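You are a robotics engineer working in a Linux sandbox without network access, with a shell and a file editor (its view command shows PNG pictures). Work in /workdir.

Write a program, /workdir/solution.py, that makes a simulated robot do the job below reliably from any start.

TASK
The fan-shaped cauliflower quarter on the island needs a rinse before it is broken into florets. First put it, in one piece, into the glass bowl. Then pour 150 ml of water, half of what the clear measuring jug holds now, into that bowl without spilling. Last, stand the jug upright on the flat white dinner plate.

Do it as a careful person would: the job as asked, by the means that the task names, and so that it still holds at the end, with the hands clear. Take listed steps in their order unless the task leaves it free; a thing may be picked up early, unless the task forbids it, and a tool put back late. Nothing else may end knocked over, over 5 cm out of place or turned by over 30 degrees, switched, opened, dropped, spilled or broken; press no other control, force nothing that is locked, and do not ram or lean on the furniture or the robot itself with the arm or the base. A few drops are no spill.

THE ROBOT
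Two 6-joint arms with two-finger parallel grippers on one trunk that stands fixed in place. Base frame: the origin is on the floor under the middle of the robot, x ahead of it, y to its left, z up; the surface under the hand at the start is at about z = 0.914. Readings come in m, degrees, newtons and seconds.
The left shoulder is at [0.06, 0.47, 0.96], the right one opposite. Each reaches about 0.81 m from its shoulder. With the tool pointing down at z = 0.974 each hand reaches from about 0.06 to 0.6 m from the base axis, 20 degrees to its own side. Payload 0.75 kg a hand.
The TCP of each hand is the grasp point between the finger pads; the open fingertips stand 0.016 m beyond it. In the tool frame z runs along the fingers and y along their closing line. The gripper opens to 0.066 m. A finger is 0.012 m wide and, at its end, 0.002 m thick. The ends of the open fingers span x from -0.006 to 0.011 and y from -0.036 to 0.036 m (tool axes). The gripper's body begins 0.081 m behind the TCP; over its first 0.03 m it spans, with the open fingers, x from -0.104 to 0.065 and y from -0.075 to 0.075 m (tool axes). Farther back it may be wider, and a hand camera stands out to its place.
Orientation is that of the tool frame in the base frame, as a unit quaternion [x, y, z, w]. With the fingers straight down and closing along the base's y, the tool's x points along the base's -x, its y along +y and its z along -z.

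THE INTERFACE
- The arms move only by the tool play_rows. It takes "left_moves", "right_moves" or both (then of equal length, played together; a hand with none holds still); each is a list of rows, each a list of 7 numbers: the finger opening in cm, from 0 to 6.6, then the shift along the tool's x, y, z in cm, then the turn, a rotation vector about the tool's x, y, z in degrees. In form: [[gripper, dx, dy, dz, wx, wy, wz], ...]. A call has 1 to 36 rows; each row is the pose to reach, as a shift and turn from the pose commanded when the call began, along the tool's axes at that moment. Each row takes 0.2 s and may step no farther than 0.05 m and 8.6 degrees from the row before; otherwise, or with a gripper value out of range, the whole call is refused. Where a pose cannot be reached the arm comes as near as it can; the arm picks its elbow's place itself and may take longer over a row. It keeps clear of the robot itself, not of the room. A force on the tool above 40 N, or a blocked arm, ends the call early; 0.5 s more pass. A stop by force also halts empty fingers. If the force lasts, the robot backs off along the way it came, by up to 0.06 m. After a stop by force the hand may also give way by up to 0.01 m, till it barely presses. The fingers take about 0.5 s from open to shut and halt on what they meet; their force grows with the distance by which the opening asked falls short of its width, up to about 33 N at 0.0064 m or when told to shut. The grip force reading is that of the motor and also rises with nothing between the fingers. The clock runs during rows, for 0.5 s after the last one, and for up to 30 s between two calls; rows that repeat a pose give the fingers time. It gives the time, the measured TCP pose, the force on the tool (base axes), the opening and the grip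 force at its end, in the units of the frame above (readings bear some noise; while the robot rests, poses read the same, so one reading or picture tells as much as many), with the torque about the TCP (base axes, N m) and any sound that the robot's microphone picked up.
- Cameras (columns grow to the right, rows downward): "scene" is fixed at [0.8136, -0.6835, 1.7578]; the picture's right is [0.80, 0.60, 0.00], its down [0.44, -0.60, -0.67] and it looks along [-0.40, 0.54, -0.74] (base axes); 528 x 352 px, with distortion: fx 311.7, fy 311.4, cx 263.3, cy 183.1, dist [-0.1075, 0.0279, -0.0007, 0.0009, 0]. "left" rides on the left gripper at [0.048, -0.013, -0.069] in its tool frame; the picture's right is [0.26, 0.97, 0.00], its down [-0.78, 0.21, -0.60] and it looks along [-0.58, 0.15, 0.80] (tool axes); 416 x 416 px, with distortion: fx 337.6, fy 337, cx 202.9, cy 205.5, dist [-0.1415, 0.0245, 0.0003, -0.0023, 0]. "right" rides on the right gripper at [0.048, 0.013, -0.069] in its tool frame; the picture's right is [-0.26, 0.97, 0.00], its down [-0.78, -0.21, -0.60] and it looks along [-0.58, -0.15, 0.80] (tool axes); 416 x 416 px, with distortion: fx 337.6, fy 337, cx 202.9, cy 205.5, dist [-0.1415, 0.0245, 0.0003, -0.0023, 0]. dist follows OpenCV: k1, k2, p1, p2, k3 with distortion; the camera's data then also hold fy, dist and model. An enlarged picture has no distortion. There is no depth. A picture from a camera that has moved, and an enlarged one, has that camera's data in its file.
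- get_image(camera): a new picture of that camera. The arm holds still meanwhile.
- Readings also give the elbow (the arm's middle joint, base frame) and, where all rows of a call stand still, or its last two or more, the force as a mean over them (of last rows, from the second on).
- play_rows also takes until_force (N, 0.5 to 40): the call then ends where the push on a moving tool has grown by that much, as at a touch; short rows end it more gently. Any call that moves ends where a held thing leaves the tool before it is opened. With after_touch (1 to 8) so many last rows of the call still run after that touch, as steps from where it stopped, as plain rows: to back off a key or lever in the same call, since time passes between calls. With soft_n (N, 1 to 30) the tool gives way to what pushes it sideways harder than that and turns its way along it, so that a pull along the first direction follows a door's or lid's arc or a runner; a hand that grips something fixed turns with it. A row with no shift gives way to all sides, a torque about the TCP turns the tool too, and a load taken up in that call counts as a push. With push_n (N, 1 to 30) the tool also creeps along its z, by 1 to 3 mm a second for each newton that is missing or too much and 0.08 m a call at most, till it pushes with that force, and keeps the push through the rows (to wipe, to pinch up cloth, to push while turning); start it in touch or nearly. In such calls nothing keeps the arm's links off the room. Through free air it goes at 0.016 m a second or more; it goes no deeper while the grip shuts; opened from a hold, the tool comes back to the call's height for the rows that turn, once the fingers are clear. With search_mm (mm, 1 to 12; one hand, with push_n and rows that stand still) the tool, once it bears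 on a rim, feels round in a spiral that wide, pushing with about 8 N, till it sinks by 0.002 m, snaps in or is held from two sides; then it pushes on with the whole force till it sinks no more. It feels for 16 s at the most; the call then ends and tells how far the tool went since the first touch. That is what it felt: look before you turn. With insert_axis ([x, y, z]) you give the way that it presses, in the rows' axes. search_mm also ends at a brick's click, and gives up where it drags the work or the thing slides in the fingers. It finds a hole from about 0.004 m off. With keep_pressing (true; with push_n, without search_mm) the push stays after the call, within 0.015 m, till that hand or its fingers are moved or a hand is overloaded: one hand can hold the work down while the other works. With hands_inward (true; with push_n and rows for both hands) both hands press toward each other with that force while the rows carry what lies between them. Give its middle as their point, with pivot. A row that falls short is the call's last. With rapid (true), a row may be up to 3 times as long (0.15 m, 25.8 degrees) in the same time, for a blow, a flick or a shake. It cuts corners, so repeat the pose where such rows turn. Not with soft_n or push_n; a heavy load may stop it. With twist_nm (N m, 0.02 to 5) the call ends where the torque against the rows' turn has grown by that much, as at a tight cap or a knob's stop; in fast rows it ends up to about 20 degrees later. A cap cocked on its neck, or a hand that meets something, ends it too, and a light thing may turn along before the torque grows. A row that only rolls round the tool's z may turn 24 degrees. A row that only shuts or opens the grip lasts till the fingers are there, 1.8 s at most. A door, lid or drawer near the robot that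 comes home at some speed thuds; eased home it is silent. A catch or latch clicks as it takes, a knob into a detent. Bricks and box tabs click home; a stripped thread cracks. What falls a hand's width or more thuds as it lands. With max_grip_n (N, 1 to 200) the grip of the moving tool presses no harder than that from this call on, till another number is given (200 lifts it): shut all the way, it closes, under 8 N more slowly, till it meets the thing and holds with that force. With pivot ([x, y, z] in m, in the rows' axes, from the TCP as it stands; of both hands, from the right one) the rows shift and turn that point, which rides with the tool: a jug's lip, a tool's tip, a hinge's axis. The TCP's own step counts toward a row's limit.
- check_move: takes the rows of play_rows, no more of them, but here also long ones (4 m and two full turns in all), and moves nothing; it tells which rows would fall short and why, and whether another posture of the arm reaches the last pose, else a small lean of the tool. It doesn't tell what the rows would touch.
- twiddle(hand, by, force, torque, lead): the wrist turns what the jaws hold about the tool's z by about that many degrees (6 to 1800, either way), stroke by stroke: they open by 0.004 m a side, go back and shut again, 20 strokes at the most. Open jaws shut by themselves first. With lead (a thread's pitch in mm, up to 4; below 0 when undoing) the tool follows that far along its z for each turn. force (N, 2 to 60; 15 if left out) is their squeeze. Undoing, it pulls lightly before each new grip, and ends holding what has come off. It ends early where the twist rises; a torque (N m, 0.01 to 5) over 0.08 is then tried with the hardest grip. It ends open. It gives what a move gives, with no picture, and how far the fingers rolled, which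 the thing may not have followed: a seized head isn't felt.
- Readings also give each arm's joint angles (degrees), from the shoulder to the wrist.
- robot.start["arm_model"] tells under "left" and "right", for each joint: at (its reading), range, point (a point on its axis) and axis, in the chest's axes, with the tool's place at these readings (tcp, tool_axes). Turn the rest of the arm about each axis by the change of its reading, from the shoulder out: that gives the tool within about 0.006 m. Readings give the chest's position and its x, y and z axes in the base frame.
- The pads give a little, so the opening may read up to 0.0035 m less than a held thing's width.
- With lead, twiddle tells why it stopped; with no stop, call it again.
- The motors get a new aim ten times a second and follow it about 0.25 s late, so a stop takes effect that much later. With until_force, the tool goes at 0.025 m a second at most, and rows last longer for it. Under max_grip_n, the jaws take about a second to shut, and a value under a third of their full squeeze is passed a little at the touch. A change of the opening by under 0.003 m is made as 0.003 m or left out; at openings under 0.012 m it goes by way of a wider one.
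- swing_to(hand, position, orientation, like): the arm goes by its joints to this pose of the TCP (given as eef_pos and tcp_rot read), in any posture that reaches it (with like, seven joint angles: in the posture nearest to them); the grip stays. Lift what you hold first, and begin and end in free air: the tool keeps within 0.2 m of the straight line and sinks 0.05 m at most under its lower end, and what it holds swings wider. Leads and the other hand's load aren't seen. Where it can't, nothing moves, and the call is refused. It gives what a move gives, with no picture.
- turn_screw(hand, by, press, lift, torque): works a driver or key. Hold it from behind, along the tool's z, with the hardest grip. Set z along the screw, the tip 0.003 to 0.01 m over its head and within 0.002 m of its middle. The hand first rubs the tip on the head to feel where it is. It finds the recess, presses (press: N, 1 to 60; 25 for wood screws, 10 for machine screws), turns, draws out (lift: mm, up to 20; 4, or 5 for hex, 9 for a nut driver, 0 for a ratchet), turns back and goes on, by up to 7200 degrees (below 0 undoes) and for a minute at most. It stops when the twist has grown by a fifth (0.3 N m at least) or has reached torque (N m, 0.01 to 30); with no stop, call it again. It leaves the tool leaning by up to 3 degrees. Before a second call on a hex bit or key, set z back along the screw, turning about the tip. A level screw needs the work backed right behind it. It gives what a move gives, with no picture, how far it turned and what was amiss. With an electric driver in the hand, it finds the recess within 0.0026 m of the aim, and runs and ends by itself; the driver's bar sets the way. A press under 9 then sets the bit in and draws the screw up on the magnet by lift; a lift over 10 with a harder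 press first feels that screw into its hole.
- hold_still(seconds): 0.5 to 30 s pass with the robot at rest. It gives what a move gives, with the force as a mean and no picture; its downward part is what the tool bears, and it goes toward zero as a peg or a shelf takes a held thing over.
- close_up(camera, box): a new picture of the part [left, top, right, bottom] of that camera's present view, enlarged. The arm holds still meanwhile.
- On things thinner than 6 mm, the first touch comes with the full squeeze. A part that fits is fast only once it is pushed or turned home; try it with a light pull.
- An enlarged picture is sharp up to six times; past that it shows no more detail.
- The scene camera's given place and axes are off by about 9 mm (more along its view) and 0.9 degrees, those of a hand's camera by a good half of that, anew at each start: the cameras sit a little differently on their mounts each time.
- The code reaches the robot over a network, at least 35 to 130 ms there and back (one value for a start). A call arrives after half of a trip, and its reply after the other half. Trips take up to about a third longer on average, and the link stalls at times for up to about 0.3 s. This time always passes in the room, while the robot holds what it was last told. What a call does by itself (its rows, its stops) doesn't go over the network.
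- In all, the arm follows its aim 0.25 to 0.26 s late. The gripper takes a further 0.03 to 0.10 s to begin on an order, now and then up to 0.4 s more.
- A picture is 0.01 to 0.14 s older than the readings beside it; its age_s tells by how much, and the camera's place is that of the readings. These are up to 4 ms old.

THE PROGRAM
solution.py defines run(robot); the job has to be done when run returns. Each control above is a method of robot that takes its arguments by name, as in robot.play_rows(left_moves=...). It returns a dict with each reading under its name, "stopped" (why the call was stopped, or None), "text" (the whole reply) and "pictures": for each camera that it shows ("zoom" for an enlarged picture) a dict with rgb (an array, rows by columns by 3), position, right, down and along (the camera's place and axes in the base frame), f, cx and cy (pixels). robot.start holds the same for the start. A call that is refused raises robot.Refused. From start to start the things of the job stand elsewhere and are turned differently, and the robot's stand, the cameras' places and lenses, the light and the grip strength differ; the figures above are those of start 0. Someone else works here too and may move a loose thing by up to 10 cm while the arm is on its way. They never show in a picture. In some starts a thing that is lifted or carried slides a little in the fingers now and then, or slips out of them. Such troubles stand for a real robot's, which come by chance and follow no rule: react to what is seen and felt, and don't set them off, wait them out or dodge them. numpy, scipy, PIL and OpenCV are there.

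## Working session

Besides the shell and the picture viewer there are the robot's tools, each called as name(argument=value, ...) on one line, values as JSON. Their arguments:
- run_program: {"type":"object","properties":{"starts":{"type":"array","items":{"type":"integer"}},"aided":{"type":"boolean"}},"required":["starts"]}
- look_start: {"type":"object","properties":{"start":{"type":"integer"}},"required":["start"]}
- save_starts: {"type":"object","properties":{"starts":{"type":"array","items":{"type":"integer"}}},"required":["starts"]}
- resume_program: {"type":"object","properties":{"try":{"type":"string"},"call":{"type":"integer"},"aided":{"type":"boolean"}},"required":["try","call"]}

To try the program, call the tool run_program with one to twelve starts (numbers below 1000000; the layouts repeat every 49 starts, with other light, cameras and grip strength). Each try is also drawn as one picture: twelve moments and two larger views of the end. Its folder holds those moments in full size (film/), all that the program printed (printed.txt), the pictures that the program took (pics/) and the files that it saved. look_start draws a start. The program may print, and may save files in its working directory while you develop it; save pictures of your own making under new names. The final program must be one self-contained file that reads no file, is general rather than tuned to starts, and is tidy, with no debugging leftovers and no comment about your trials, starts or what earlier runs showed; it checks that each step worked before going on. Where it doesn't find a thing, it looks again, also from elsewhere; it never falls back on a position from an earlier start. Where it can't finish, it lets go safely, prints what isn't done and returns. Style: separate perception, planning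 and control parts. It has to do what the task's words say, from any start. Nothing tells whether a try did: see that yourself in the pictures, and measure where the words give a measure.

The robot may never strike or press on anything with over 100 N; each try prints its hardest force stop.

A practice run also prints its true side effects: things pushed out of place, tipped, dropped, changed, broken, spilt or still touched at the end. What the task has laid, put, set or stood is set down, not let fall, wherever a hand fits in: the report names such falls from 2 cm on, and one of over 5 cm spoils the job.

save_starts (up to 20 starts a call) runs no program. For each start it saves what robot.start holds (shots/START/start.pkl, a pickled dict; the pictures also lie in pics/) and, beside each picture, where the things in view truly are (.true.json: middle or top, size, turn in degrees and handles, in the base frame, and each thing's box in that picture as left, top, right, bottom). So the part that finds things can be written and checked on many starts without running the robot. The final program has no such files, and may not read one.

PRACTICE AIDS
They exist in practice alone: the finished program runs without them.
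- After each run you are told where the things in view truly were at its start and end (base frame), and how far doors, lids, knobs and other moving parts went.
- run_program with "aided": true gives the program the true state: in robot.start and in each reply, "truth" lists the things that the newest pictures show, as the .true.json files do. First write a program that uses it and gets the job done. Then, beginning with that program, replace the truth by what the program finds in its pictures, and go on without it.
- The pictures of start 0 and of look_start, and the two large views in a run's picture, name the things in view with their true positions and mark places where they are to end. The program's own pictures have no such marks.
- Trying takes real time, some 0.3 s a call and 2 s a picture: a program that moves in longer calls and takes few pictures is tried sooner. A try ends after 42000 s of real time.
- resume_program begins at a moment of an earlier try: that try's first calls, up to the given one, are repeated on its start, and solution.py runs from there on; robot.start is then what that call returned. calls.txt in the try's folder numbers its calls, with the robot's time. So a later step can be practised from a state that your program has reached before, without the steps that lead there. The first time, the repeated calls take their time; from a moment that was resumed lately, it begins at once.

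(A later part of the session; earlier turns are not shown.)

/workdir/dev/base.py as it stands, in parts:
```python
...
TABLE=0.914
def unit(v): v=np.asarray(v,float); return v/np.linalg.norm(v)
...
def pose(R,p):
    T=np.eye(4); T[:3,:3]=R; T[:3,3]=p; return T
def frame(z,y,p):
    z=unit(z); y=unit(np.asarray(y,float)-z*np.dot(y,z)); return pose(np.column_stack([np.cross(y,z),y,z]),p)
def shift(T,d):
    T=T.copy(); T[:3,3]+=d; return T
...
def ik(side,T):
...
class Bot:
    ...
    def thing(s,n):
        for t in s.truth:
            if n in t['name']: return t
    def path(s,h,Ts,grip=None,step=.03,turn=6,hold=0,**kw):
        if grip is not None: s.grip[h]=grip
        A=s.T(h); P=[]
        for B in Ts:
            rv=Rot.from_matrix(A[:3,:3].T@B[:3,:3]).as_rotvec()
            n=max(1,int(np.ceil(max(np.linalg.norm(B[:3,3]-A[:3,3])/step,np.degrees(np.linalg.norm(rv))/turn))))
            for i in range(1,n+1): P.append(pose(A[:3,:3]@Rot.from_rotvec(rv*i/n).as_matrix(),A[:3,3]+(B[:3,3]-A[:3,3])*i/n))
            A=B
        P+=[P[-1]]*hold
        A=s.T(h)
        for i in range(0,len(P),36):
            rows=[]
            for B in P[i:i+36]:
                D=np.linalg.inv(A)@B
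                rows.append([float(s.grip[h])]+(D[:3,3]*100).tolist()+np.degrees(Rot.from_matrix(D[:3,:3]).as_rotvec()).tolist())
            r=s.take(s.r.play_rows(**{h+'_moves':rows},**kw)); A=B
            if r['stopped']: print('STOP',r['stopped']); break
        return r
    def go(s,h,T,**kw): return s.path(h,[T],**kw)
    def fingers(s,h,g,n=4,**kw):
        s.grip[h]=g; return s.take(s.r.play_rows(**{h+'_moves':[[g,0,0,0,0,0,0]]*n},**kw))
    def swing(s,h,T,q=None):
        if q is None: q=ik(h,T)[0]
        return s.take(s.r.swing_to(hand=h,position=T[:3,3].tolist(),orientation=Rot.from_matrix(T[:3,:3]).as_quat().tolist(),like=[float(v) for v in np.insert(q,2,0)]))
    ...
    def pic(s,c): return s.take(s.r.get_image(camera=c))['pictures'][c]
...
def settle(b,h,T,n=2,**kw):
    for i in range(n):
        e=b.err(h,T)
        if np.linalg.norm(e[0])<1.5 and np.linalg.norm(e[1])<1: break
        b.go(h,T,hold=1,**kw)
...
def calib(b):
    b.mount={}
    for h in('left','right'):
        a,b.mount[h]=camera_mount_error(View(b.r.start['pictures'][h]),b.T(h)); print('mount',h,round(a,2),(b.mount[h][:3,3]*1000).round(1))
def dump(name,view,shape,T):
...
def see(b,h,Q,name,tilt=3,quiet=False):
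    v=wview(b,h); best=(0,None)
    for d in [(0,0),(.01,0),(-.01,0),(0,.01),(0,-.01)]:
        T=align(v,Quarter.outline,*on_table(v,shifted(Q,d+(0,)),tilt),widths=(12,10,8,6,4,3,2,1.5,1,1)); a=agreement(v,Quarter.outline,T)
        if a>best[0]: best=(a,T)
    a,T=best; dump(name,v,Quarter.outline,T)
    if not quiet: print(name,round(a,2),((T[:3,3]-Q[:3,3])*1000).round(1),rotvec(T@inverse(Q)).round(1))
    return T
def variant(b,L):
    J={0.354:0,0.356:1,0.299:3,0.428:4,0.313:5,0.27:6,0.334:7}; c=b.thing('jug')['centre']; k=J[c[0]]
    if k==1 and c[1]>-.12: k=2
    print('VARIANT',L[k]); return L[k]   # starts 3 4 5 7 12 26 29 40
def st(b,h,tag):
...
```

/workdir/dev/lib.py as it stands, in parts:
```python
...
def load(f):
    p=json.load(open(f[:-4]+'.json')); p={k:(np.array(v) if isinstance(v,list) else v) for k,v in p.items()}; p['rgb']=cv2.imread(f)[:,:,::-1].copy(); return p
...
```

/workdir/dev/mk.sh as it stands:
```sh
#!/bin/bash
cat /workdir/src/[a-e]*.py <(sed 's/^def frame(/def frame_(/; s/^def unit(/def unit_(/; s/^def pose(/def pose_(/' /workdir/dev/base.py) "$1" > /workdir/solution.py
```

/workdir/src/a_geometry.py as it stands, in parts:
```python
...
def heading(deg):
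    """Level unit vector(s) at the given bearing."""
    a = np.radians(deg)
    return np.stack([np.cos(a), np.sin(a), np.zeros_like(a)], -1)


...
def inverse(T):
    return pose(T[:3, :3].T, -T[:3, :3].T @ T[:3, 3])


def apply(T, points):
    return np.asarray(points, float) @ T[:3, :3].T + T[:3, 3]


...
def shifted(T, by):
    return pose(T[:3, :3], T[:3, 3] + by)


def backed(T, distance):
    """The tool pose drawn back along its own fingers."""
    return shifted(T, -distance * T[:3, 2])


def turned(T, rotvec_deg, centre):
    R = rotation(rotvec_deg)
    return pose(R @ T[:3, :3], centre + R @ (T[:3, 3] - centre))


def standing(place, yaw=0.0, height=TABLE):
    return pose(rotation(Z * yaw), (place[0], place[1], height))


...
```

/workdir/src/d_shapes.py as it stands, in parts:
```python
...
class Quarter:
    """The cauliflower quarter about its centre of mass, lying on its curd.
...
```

```bash
cd /workdir; cat dev/tile.py dev/pick.py; ls runs/011_start7 runs/011_start7/pics runs/011_start7/film; for s in 3 4 5 7 12; do echo == $s; cat runs/011_start$s/printed.txt; done; python3 dev/tile.py view/a.png 4 runs/011_start7/q1.png runs/011_start7/q2.png runs/011_start7/q3.png runs/011_start7/pics/00[4-9]*.png runs/011_start7/pics/01*.png
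```

```text
import sys, cv2, numpy as np
out=sys.argv[1]; cols=int(sys.argv[2]); fs=sys.argv[3:]
ims=[cv2.imread(f) for f in fs]
H=max(i.shape[0] for i in ims); W=max(i.shape[1] for i in ims)
t=[]
for f,i in zip(fs,ims):
    c=np.zeros((H,W,3),np.uint8); c[:i.shape[0],:i.shape[1]]=i
    cv2.putText(c,f.split('/')[-1][:-4],(3,14),0,0.45,(0,255,0),1)
    t.append(c)
while len(t)%cols: t.append(np.zeros((H,W,3),np.uint8))
cv2.imwrite(out,np.vstack([np.hstack(t[i:i+cols]) for i in range(0,len(t),cols)]))
import sys,glob,subprocess
# usage: pick.py out cols run:idx,idx ...
fs=[]
for a in sys.argv[3:]:
    r,i=a.split(':'); L=[f for f in sorted(glob.glob(f'runs/{r}/pics/*.png')) if '/000_' not in f]
    fs+=L if i=='' else [L[int(k)] for k in i.split(',')]
subprocess.run(['python3','dev/tile.py',sys.argv[1],sys.argv[2]]+fs)
runs/011_start7:
calls.txt
film
film.png
pics
printed.txt
q1.png
q2.png
q3.png
solution.py

runs/011_start7/film:
00_0s.png
01_0s.png
02_6s.png
03_6s.png
04_13s.png
05_13s.png
06_20s.png
07_20s.png
08_32s.png
09_32s.png
10_32s.png
11_32s.png

runs/011_start7/pics:
000_left.json
000_left.png
000_right.json
000_right.png
000_scene.json
000_scene.png
003_left.json
003_left.png
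005_left.json
005_left.png
011_left.json
011_left.png
014_left.json
014_left.png
016_zoom.json
016_zoom.png
018_zoom.json
018_zoom.png
021_zoom.json
021_zoom.png
023_left.json
023_left.png
024_zoom.json
024_zoom.png
027_left.json
027_left.png
== 3
mount left 0.91 [-0.4  1.8 -0.9]
mount right 0.83 [2.5 0.9 4. ]
VARIANT ('ab', 75, 0.058, 0.003, 15, 0)
q2 0.58 [1.3 0.9 0. ] [ 0.  -0.3  0. ]
(array([ 0. ,  0.5, -0.9]), array([ 0. , -0.1,  0.3]))
q3 0.52 [-0.5  1.8  0.8] [1.1 0.5 0.3]
shut w 0.0413 g 12.7 Fz 2.6 z 0.9674 ([0.457, 0.282, 0.976], -88.0, 1)
roll1 w 0.0406 g 14.3 Fz -10.7 z 0.9784 ([0.453, 0.279, 0.975], -90.0, 10)
roll2 w 0.0395 g 13.9 Fz -13.2 z 1.0142 ([0.453, 0.286, 0.97], -98.0, 47)
STOP stopped in row 7 (left hand): the held thing left the tool; the commanded pose is now the measured one
roll3 w 0.0056 g 0.1 Fz 4.4 z 1.0516 ([0.439, 0.309, 0.96], -153.0, 80)
up w 0.0 g 6.8 Fz -11.1 z 1.1103 ([0.437, 0.379, 0.976], -101.0, 0)
held w 0.0 g 6.7 Fz -4.1 z 1.1116 ([0.437, 0.379, 0.976], -101.0, 0)
== 4
mount left 0.68 [-0.6 -0.4 -1.3]
mount right 0.78 [ 0.7  1.7 -2.5]
VARIANT ('ab', 45, 0.056, 0.005, 15, 65)
q2 0.59 [-3.9  1.7  4. ] [ 4.6 -0.5  2.1]
(array([-0.6, -0.4, -1.1]), array([0.1, 0.2, 0. ]))
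q3 0.5 [ 2.2 -1.3  1.9] [ 0.8 -3.2 -4. ]
shut w 0.0365 g 13.7 Fz 0.2 z 0.9753 ([0.456, 0.281, 0.976], -87.0, 1)
STOP stopped in row 7 (left hand): the held thing left the tool; the commanded pose is now the measured one
roll1 w 0.0 g 20.9 Fz -1.1 z 1.0215 ([0.45, 0.287, 0.976], -85.0, 0)
roll2 w 0.0 g 20.5 Fz -5.9 z 1.034 ([0.45, 0.287, 0.976], -85.0, 0)
roll3 w 0.0 g 20.1 Fz -7.2 z 1.0373 ([0.45, 0.287, 0.976], -85.0, 0)
up w 0.0 g 20.2 Fz -11.2 z 1.0987 ([0.45, 0.287, 0.976], -85.0, 0)
held w 0.0 g 21.2 Fz -6.4 z 1.0989 ([0.45, 0.287, 0.976], -85.0, 0)
== 5
mount left 0.78 [-5.7  0.8  7.3]
mount right 0.72 [ 1.5 -0.6 -5.6]
VARIANT ('ab', 25, 0.053, 0.008, 15, 65)
q2 0.68 [ 0.1 -2.5 -0.2] [-1.3 -0.5  1.4]
(array([-1.1, -0.3, -1.8]), array([-0.1,  0.2, -0.2]))
q3 0.46 [ 0.3 -1.7 -1.2] [0.  0.5 0.1]
shut w 0.0401 g 12.2 Fz -0.4 z 0.9707 ([0.455, 0.281, 0.976], -88.0, 0)
roll1 w 0.0394 g 14.1 Fz -9.9 z 1.0003 ([0.458, 0.277, 0.976], -90.0, 23)
STOP stopped in row 7 (left hand): the held thing left the tool; the commanded pose is now the measured one
roll2 w 0.0124 g 0.0 Fz 1.9 z 1.0463 ([0.472, 0.294, 0.967], -31.0, 53)
roll3 w 0.0 g 26.2 Fz -6.5 z 1.0443 ([0.472, 0.294, 0.967], -31.0, 53)
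up w 0.0 g 25.8 Fz -9.7 z 1.1045 ([0.472, 0.294, 0.967], -31.0, 53)
held w 0.0 g 25.9 Fz -5.0 z 1.1048 ([0.472, 0.294, 0.967], -31.0, 53)
== 7
mount left 0.88 [  3.7   0.9 -11.3]
mount right 0.65 [-3.3  1.   5.2]
VARIANT ('ab', 45, 0.056, 0.005, 8, 65)
q2 0.69 [1.3 0.6 0.3] [ 0.2 -0.5  0.1]
(array([-0.8, -0.8, -2.3]), array([-0. ,  0.5, -0. ]))
q3 0.56 [0.7 4.3 0.6] [ 1.5  1.  -2. ]
shut w 0.0437 g 5.7 Fz -0.8 z 0.9696 ([0.455, 0.28, 0.976], -89.0, 1)
roll1 w 0.0437 g 6.4 Fz -9.7 z 1.0023 ([0.456, 0.272, 0.976], -91.0, 28)
roll2 w 0.0418 g 6.0 Fz -11.4 z 1.0405 ([0.445, 0.296, 0.962], -144.0, 84)
roll3 w 0.0403 g 7.3 Fz -11.0 z 1.0404 ([0.447, 0.283, 0.958], -154.0, 89)
up w 0.0403 g 6.5 Fz -17.0 z 1.0995 ([0.448, 0.282, 1.017], -151.0, 88)
held w 0.0403 g 6.6 Fz -9.6 z 1.0998 ([0.449, 0.28, 1.018], -150.0, 87)
== 12
mount left 0.83 [ 3.6 -0.2 -4.8]
mount right 0.69 [-7.7  3.1  0.8]
VARIANT ('t', 30, 0.048, 0.017, 8, 55)
q2 0.54 [-4.4  2.9  1.1] [-0.4 -0.   5.4]
(array([ 0. , -0.2, -1. ]), array([-0.4,  0.1,  0. ]))
q3 0.43 [3.2 0.2 1.5] [ 0.8 -2.2  0.3]
shut w 0.0395 g 5.7 Fz -0.7 z 0.9741 ([0.457, 0.281, 0.976], -89.0, 1)
roll1 w 0.0347 g 6.8 Fz -10.7 z 1.0025 ([0.464, 0.273, 0.976], -85.0, 26)
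STOP stopped in row 7 (left hand): the held thing left the tool; the commanded pose is now the measured one
roll2 w 0.0109 g 4.9 Fz -3.6 z 1.0401 ([0.478, 0.286, 0.965], -83.0, 59)
roll3 w 0.0 g 8.5 Fz -2.2 z 1.0363 ([0.475, 0.284, 0.966], -78.0, 56)
up w 0.0 g 8.1 Fz -10.7 z 1.0961 ([0.472, 0.284, 0.967], -76.0, 53)
held w 0.0 g 8.5 Fz -5.5 z 1.0968 ([0.472, 0.284, 0.967], -76.0, 53)
```

View /workdir/view/a.png

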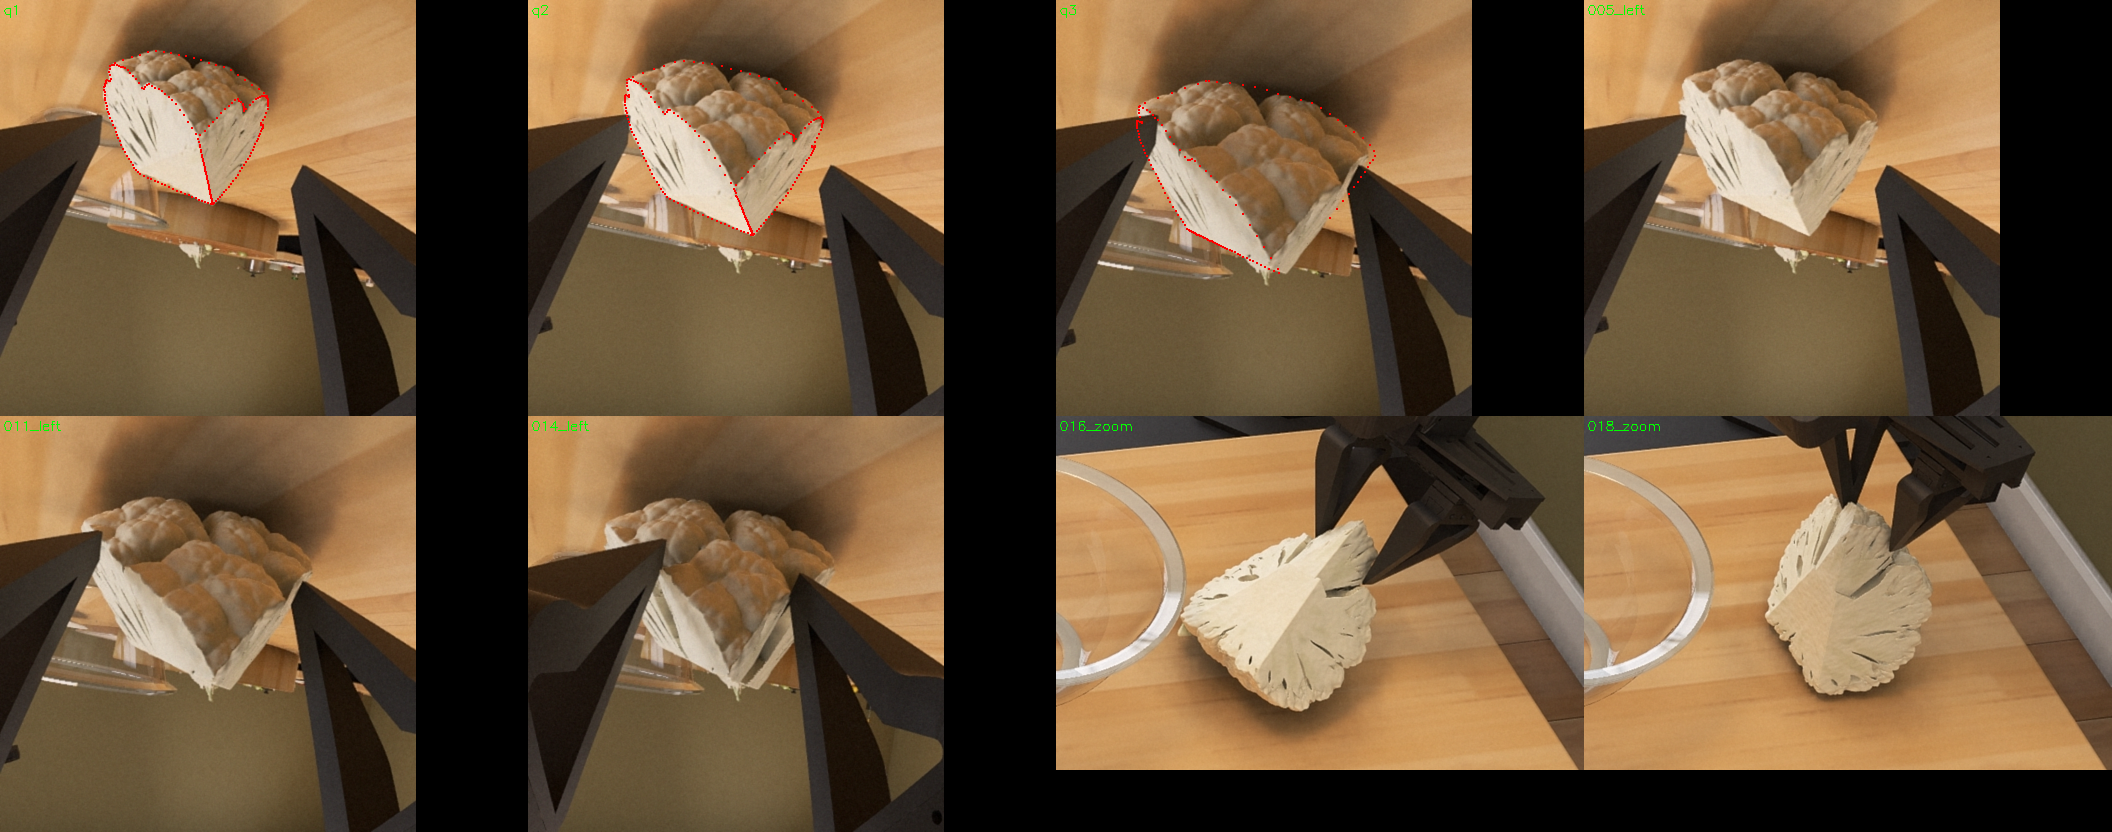

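```bash
cd /workdir; python3 dev/tile.py view/a.png 4 runs/011_start7/pics/02*.png runs/011_start3/pics/0[12]*.png | head; ls runs/011_start3/pics/*.png; python3 - <<'E'
import json
T=json.load(open('/workdir/shots/0/pics/000_scene.true.json'))
for t in T['things']: print(t)
E
```

```text
runs/011_start3/pics/000_left.png
runs/011_start3/pics/000_right.png
runs/011_start3/pics/000_scene.png
runs/011_start3/pics/003_left.png
runs/011_start3/pics/008_left.png
runs/011_start3/pics/011_left.png
runs/011_start3/pics/014_left.png
runs/011_start3/pics/016_zoom.png
runs/011_start3/pics/018_zoom.png
runs/011_start3/pics/021_zoom.png
runs/011_start3/pics/023_left.png
runs/011_start3/pics/024_zoom.png
runs/011_start3/pics/027_left.png
{'name': 'cored cauliflower quarter', 'centre': [0.556, 0.331, 0.976], 'size': [0.073, 0.069, 0.033], 'yaw': -90.0, 'tilt': 0, 'foot_top_z': [0.959, 0.992], 'box': [357, 125, 373, 137]}
{'name': 'glass bowl', 'centre': [0.486, 0.135, 0.961], 'size': [0.21, 0.205, 0.094], 'yaw': -9.0, 'tilt': 0, 'foot_top_z': [0.914, 1.008], 'box': [299, 128, 357, 174]}
{'name': 'measuring jug', 'centre': [0.386, -0.06, 0.986], 'size': [0.173, 0.12, 0.145], 'yaw': 2.0, 'tilt': 0, 'foot_top_z': [0.914, 1.059], 'handles': [[0.466, -0.058, 0.994]], 'box': [251, 142, 298, 192]}
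{'name': 'dinner plate', 'centre': [0.429, -0.378, 0.926], 'size': [0.27, 0.266, 0.025], 'yaw': 178.0, 'tilt': 0, 'foot_top_z': [0.914, 0.939], 'box': [178, 212, 269, 293]}
{'name': 'cauliflower floret', 'centre': [0.53, 0.381, 0.968], 'size': [0.059, 0.059, 0.045], 'yaw': -90.0, 'tilt': 0, 'foot_top_z': [0.945, 0.99], 'box': [357, 119, 369, 127]}
{'name': 'cauliflower floret', 'centre': [0.515, 0.356, 0.947], 'size': [0.049, 0.055, 0.064], 'yaw': -90.0, 'tilt': 0, 'foot_top_z': [0.916, 0.979], 'box': [350, 126, 361, 133]}
{'name': 'cauliflower floret', 'centre': [0.519, 0.316, 0.943], 'size': [0.056, 0.058, 0.059], 'yaw': -90.0, 'tilt': 0, 'foot_top_z': [0.914, 0.973], 'box': [347, 131, 357, 146]}
{'name': 'cauliflower floret', 'centre': [0.537, 0.297, 0.954], 'size': [0.039, 0.054, 0.057], 'yaw': -90.0, 'tilt': 0, 'foot_top_z': [0.926, 0.983], 'box': [351, 134, 363, 146]}
{'name': 'cauliflower floret', 'centre': [0.575, 0.329, 0.942], 'size': [0.057, 0.061, 0.056], 'yaw': -90.0, 'tilt': 0, 'foot_top_z': [0.914, 0.97], 'box': [359, 144, 374, 149]}
{'name': 'cauliflower floret', 'centre': [0.585, 0.313, 0.968], 'size': [0.042, 0.051, 0.049], 'yaw': -90.0, 'tilt': 0, 'foot_top_z': [0.943, 0.993], 'box': [362, 135, 376, 146]}
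```

View /workdir/view/a.png

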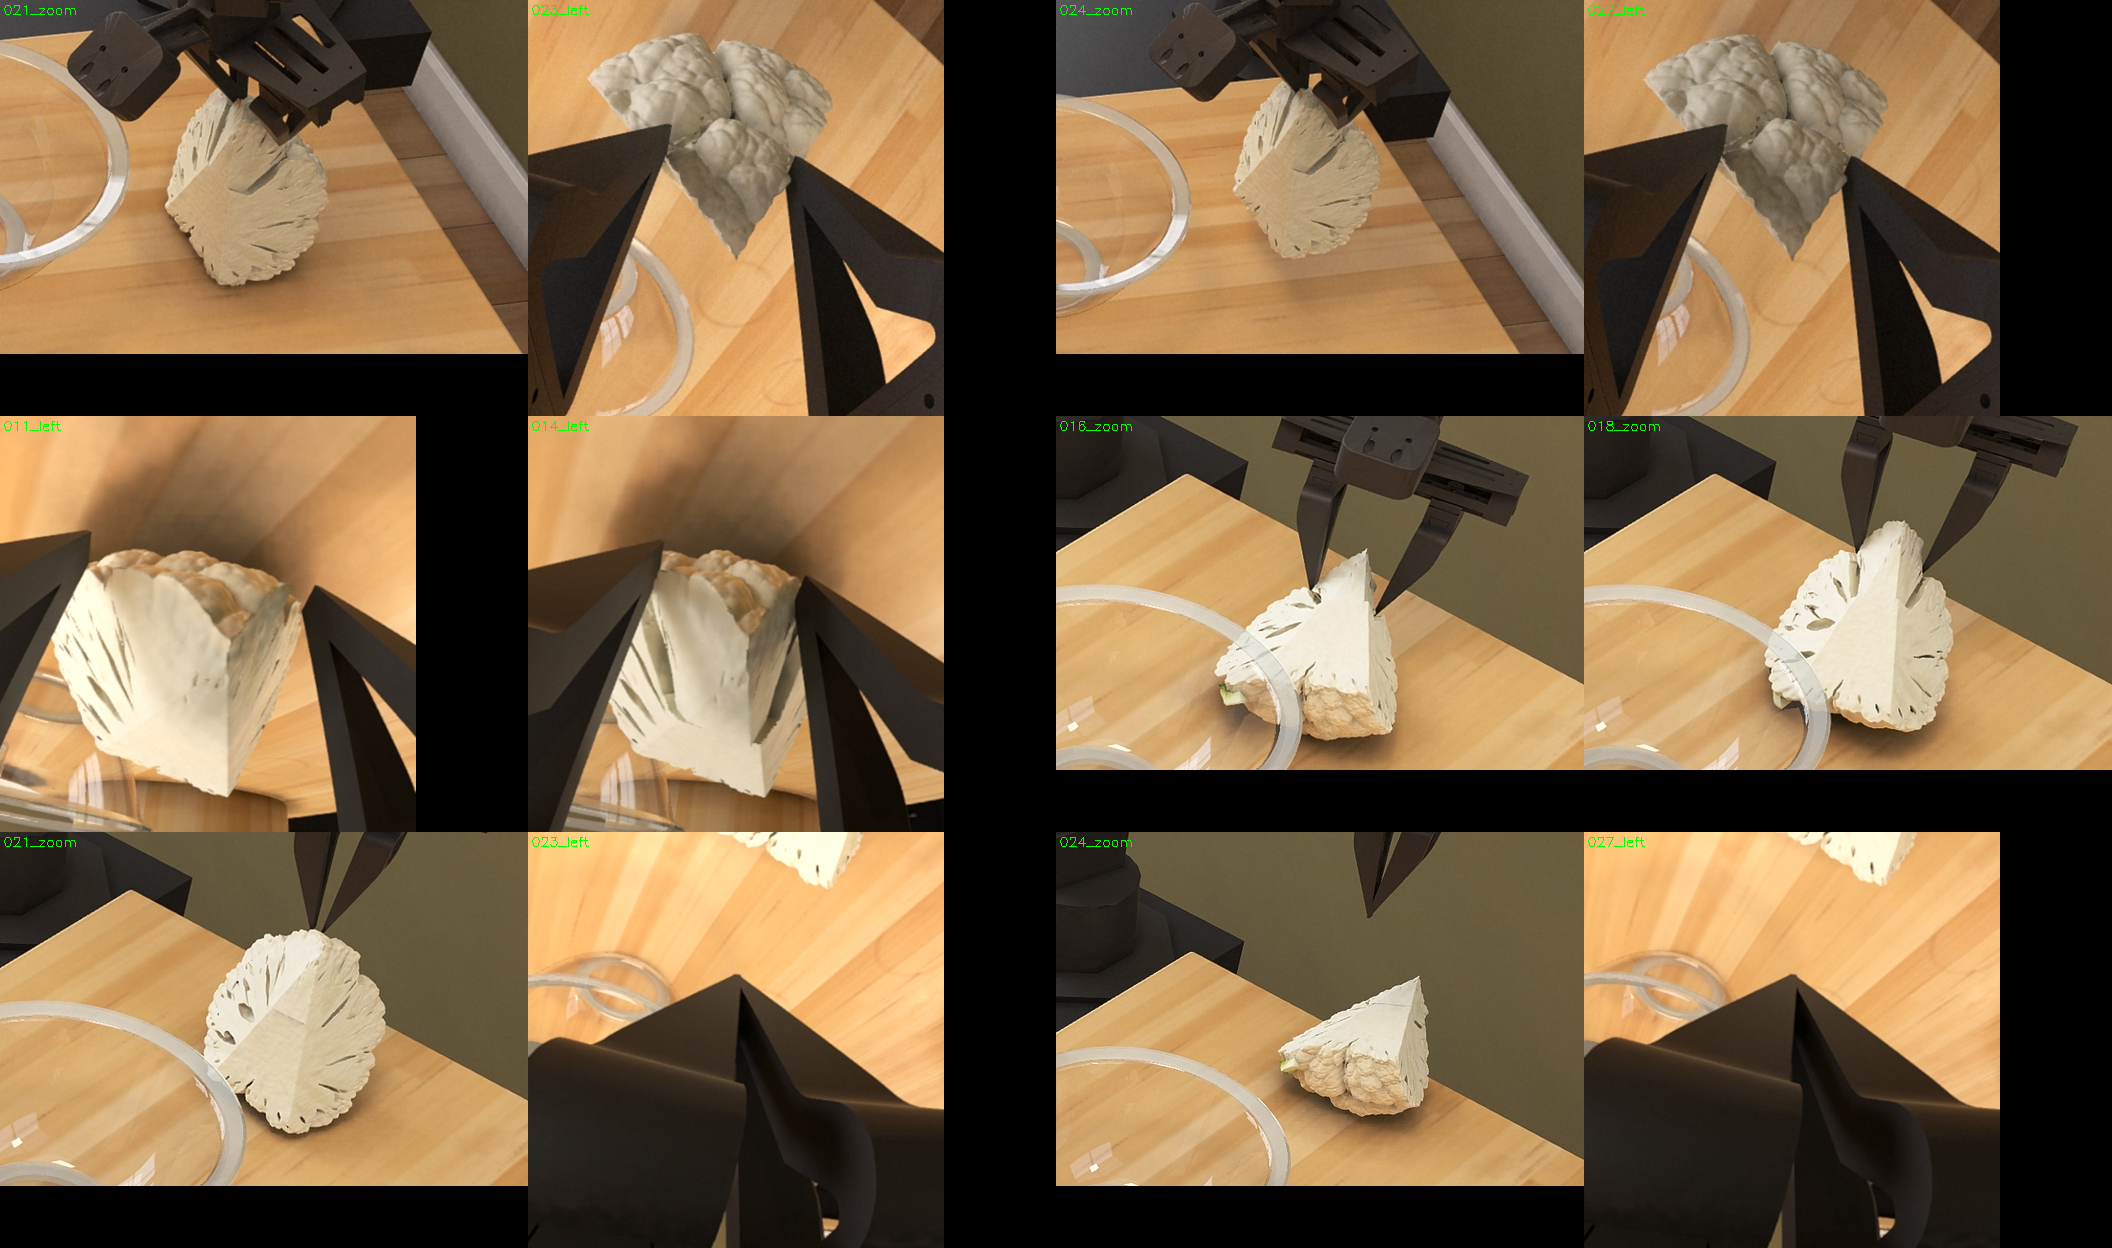

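```bash
cd /workdir; python3 -c "import matplotlib; print(matplotlib.__version__)"; python3 -c "import mujoco" ; python3 - <<'E'
import numpy as np
for f in('hull','surf'):
    d=np.load(f'dev/{f}.npz'); print(f,{k:(d[k].shape,d[k].dtype) for k in d})
E
cat dev/gsearch2.py; tail -20 dev/recon2.py
```

```text
hull {'S': ((101, 110, 60), dtype('float32')), 'g': ((3, 101, 110, 60), dtype('float64'))}
surf {'P': ((13088, 3), dtype('float64')), 'N': ((13088, 3), dtype('float64'))}
import sys; sys.path.insert(0,'dev')
from base import *
np.set_printoptions(suppress=True,linewidth=170,precision=3)
d=np.load('dev/surf.npz'); P=d['P']; N=d['N']
keep=(P[:,1]>.005); P=P[keep]; N=N[keep]
com=np.array([-.0096,.0085,.039])
rng=np.random.default_rng(1)
def ev(T):
    L=(P-T[:3,3])@T[:3,:3]
    m=(abs(L[:,0])<.006+np.clip(.016-L[:,2],0,.08)*.1)&(L[:,2]<.016)
    if m.sum()<20: return None
    L=L[m]; n=N[m]@T[:3,:3]; hi,lo=L[:,1].max(),L[:,1].min()
    if hi>.032 or lo<-.032: return None
    a=L[:,1]>hi-.0012; b=L[:,1]<lo+.0012
    pa,pb=L[a].mean(0),L[b].mean(0); na,nb=unit(n[a].mean(0)),unit(n[b].mean(0)); v=unit(pa-pb)
    ang=np.degrees(np.arccos(min(v@na,-v@nb)))
    return ang,hi-lo,np.degrees(np.arccos(v[1]))
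def clear(T):
    B=np.array([[x,y,-.081] for x in(-.104,.065) for y in (-.075,.075)]+[[x,y,.016] for x in(-.006,.011) for y in(-.036,.036)])
    return (B@T[:3,:3].T+T[:3,3])[:,2].min()
def mk(x):
    az,el,roll=x[:3]; a=hdir(az)*np.cos(np.radians(el))-Z*np.sin(np.radians(el)); y=rot(a,roll)@hdir(az+90)
    return frame(a,y,x[3:6])
E=[(rng.normal(size=3)*.002,rng.normal(size=3)*2) for _ in range(14)]
def score(x):
    T=mk(x)
    if clear(T)<.008: return 99
    s=[]
    for dp,dr in E:
        r=ev(pose(Rot.from_rotvec(dr,degrees=True).as_matrix()@T[:3,:3],T[:3,3]+dp)); s.append(60 if r is None else min(60,r[0]+.15*r[2]))
    return np.mean(s)
if __name__=='__main__':
  for el in (20,30,40,50,60,75):
    C=[]
    for i in range(9000):
        x=np.r_[rng.uniform(-180,60),el,rng.uniform(-90,90),rng.normal([-.027,.058,.055],.008)]
        T=mk(x)
        if clear(T)<.008: continue
        r=ev(T)
        if r and r[0]<38: C.append((r[0],x))
    C=sorted([(score(x),x) for _,x in sorted(C,key=lambda c:c[0])[:100]],key=lambda c:c[0])[:4]
    for s,x in C:
        for k in range(150):
            y=x+rng.normal(size=6)*[5,0,5,.0015,.0015,.0015]; t=score(y)
            if t<s: s,x=t,y
        print(round(s,1),x,np.array(ev(mk(x))),mk(x)[:3,1],round(clear(mk(x)),3))
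VV=[(cam(v[0],c),v[1],v[2]) for v,c in zip(views,C)]
pickle.dump((X,VV),open('dev/recon2.pkl','wb'))
g=np.mgrid[-.08:.07:.0015,-.07:.095:.0015,0:.09:.0015]; P=g.reshape(3,-1).T
sd=[]
from scipy import ndimage as ni
for p,c,k in VV:
    m=np.zeros(p['rgb'].shape[:2],np.uint8); cv2.fillPoly(m,[np.round(c).astype(np.int32)],1)
    d=(ni.distance_transform_edt(1-m)-ni.distance_transform_edt(m))*np.linalg.norm(p['position'])/p['f']
    u=proj(p,P); sd.append(ni.map_coordinates(d,[u[:,1],u[:,0]],order=1,mode='nearest').astype(np.float32))
S=np.max(sd,0).reshape(g.shape[1:])-.0007
np.savez('dev/hull.npz',S=S,g=g)
print('vol',(S<0).sum()*.15**3,'com',P[S.ravel()<0].mean(0))
t=[]
for z in np.arange(.006,.08,.007):
    im=((S[:,:,int(round(z/.0015))]<0)*200).astype(np.uint8); im=cv2.cvtColor(cv2.resize(im,None,fx=3,fy=3),8)
    for a in np.arange(-.08,.1,.02):
        cv2.line(im,(0,int((a+.08)*2000)),(400,int((a+.08)*2000)),(0,0,255) if abs(a)<1e-6 else (90,60,0)); cv2.line(im,(int((a+.07)*2000),0),(int((a+.07)*2000),400),(0,0,255) if abs(a)<1e-6 else (90,60,0))
    cv2.putText(im,f'z={z:.3f}',(3,14),0,.5,(0,255,0)); t.append(im)
t.append(t[0]*0)
cv2.imwrite('view/a.png',np.vstack([np.hstack(t[i:i+4]) for i in (0,4,8)]))Traceback (most recent call last):
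  File "<string>", line 1, in <module>
    import matplotlib; print(matplotlib.__version__)
    ^^^^^^^^^^^^^^^^^
ModuleNotFoundError: No module named 'matplotlib'
```

```bash
cd /workdir; python3 -c "import mujoco; print(mujoco.__version__)"; python3 - <<'E'
exec(open('dev/lib.py').read())
d=np.load('dev/hull.npz'); S=d['S']
c=unit([.952,.304,0]); e=np.cross(Z,c); com=np.array([-.009,.008,.038])
es=np.arange(.024,.082,.003); zs=np.arange(.036,-.025,-.004); cs=np.arange(-.07,.07,.0003)
for side in(1,-1):
    print('side',side); print('   ',' '.join('%3d'%round(x*1000) for x in es))
    for z in zs:
        row=[]
        for x in es:
            P=com+x*e+z*Z+cs[:,None]*c
            v=ndimage.map_coordinates(S,((P-[-.08,-.07,0])/.0015).T,order=1,mode='nearest')
            row.append('%3d'%round((cs[v<0]*side).max()*1000) if (v<0).any() else '  .')
        print('%3d'%round(z*1000),' '.join(row))
E
```

```text
3.10.0
side 1
     24  27  30  33  36  39  42  45  48  51  54  57  60  63  66  69  72  75  78  81
 36  19  18  17  16  15  14  12  12  10   9   8   7   6   5   3   1   .   .   .   .
 32  21  20  19  18  17  16  15  14  13  12  11  10   9   7   6   3  -1   .   .   .
 28  24  23  22  21  19  18  17  16  15  14  13  12  11   9   7   6  -3   .   .   .
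 24  26  25  24  23  21  21  20  19  18  16  15  14  12  11   9   8  -6   .   .   .
 20  28  27  27  25  24  23  22  21  20  18  17  16  14  13  12  10   9   .   .   .
 16  31  30  28  27  26  25  24  24  22  21  19  18  16  15  14  12   8   .   .   .
 12  33  32  30  30  29  28  27  26  24  23  21  20  17  16  17  16   .   .   .   .
  8  36  34  33  32  31  30  29  28  27  24  22  18  15  14  16  12   .   .   .   .
  4  37  36  36  35  34  33  32  31  27  22  20  15  12  13   4   .   .   .   .   .
  0  40  39  38  37  36  34  32  30  24  19  17  13  10   5   .   .   .   .   .   .
 -4  42  39  37  36  36  34  33  30  21  17  13  10   8   .   .   .   .   .   .   .
 -8  41  36  35  34  36  36  34  23  18  16  11   7   .   .   .   .   .   .   .   .
-12  38  33  33  33  34  34  31  20  16  10   .   .   .   .   .   .   .   .   .   .
-16  35  32  31  32  33  32  28  15   .   .   .   .   .   .   .   .   .   .   .   .
-20  32  30  29  31  31  28  21   .   .   .   .   .   .   .   .   .   .   .   .   .
-24  30  29  27  29  25  18   .   .   .   .   .   .   .   .   .   .   .   .   .   .
side -1
     24  27  30  33  36  39  42  45  48  51  54  57  60  63  66  69  72  75  78  81
 36  -1  -1  -1   0   0   2   3   3   3   4   4   4   4   4   2   1   .   .   .   .
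 32  17  17  17  16  16  16  15  14  14  12  11  11  10   9   8   7   5   .   .   .
 28  21  20  20  20  20  19  18  17  17  16  15  14  14  13  12  11   9   .   .   .
 24  24  24  23  23  23  22  21  21  20  19  18  18  17  16  15  14  12   .   .   .
 20  27  27  27  27  26  26  25  24  24  23  21  21  20  20  19  18  16   .   .   .
 16  31  30  30  30  30  29  28  27  27  26  25  24  24  23  22  17  -5   .   .   .
 12  34  34  33  33  33  32  31  31  30  29  28  27  27  24  19   5   .   .   .   .
  8  37  37  37  36  36  36  35  34  33  31  30  29  25  21  13   1   .   .   .   .
  4  41  40  40  40  39  39  38  37  36  33  30  25  20  16   9   .   .   .   .   .
  0  44  44  43  43  43  42  42  40  37  32  22  21  15   9   .   .   .   .   .   .
 -4  47  46  46  46  46  45  43  39  36  30  17  13   4   .   .   .   .   .   .   .
 -8  49  49  50  49  48  47  43  36  34  27   4  -6   .   .   .   .   .   .   .   .
-12  53  53  52  50  46  42  34  33  24  -8   .   .   .   .   .   .   .   .   .   .
-16  52  51  48  45  41  33  30  18   .   .   .   .   .   .   .   .   .   .   .   .
-20  48  45  42  39  36  27  18   .   .   .   .   .   .   .   .   .   .   .   .   .
-24  41  40  39  34  27  -1   .   .   .   .   .   .   .   .   .   .   .   .   .   .
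```

```bash
cd /workdir; cat > dev/e7.py <<'E'
def Qtruth(b):
    t=b.thing('quarter')
    if t is None or t['tilt']>6: return None
    return standing(t['centre'],t['yaw']+90)@pose(place=(-.009,.008,.038))
def hang(Q,c,ang,clear=0):
    O=turned(Q,c*ang,Q[:3,3]); return shifted(O,Z*(TABLE+clear-apply(O,Quarter.POINTS)[:,2].min()))
def trial(b,h,k,el,out,z,F,spin,cz=0,ca=17.7,curve=False):
    Q=Qtruth(b)
    if Q is None: return False
    c0=unit([.952,.304,0]); e0=np.cross(Z,c0); c=unit(heading(ca)+Z*np.tan(np.radians(cz))); e=unit(np.cross(Z,c)); u=np.cross(c,e)
    a=-e*np.cos(np.radians(el))-u*np.sin(np.radians(el))
    g=frame(a,c,-.004*c0+out*e0+z*Z)@pose(place=(-.0026,0,-.016))
    pre=backed(Q@g,.07)
    if not ik(h,pre) or not ik(h,Q@g): print('noreach'); return False
    if k==0: b.swing(h,shift(pre,[0,0,.03]))
    b.go(h,pre); Q=see(b,h,Q,f'q{k}a',quiet=True)
    pre=backed(Q@g,.03); b.go(h,pre,step=.015); settle(b,h,pre); Q=see(b,h,Q,f'q{k}b',quiet=True)
    G=Q@g
    b.go(h,backed(G,.004),step=.008); settle(b,h,G,3)
    ws=[]
    for f in ([1,2,4,8,F] if curve else [F]):
        b.fingers(h,0,8,max_grip_n=f); ws.append((round(b.last[h+'_gripper_width']*1000,1),b.last[h+'_grip_force']))
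        if curve and f==1: b.pic(h)
    b.pic(h)
    Qs=hang(Q,c,0); held=inverse(Qs)@b.T(h); cw=Q[:3,:3]@c
    P=[hang(Q,cw,spin*s,.003*min(1,s*4))@held for s in np.linspace(0,1,25)[1:]]
    top=shifted(P[-1],Z*(.05+(.12-.043)*(1-np.sin(np.radians(spin)))))
    W=[]; ok=True
    for name,path,kw in(('half',P[:12],{}),('roll',P[12:],{}),('up',[top],dict(step=.005,hold=2)),('move',[shifted(top,(-.08,.05,.03)),top],dict(step=.02,hold=3))):
        r=b.path(h,path,**kw); W.append(round(r[h+'_gripper_width']*1000,1))
        if r['stopped'] or W[-1]<25: ok=False; break
    b.pic(h); t=b.thing('quarter')
    print('TRIAL',(el,out,z,F,spin,cz,ca),ws,W,'OK' if ok else 'FAIL',t and t['tilt'])
    if ok:
        b.go(h,P[-1],step=.006); b.path(h,P[::-1]+[shifted(G,Z*.002)]); b.fingers(h,6.6,4); b.go(h,backed(b.T(h),.07)); b.pic(h)
    else:
        b.fingers(h,6.6,3); b.go(h,shifted(b.T(h),Z*.06)); b.r.hold_still(seconds=3); b.pic('scene')
        if Qtruth(b) is None: return False
        b.go(h,shifted(pre,Z*.12))
    return True
def run(robot):
    b=Bot(robot); h='left'; calib(b)
    V=variant(b,[(45,.056,.005,6,85),(45,.053,.005,6,85),(45,.050,.005,6,85),(30,.054,.008,6,85),(60,.055,.002,6,85),(45,.053,.005,3,85),(45,.053,.005,12,85),(45,.053,.005,6,0)])
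    for k in range(3):
        if not trial(b,h,k,*V,curve=k==2): break
E
sed -i "s/; print('mount',h,round(a,2),(b.mount\[h\]\[:3,3\]\*1000).round(1))//; s/print('STOP',r\['stopped'\])/print('STOP',r['stopped'][:70])/; s/print('VARIANT',L\[k\]); //" dev/base.py; dev/mk.sh dev/e7.py
```

```text
(no output)
```

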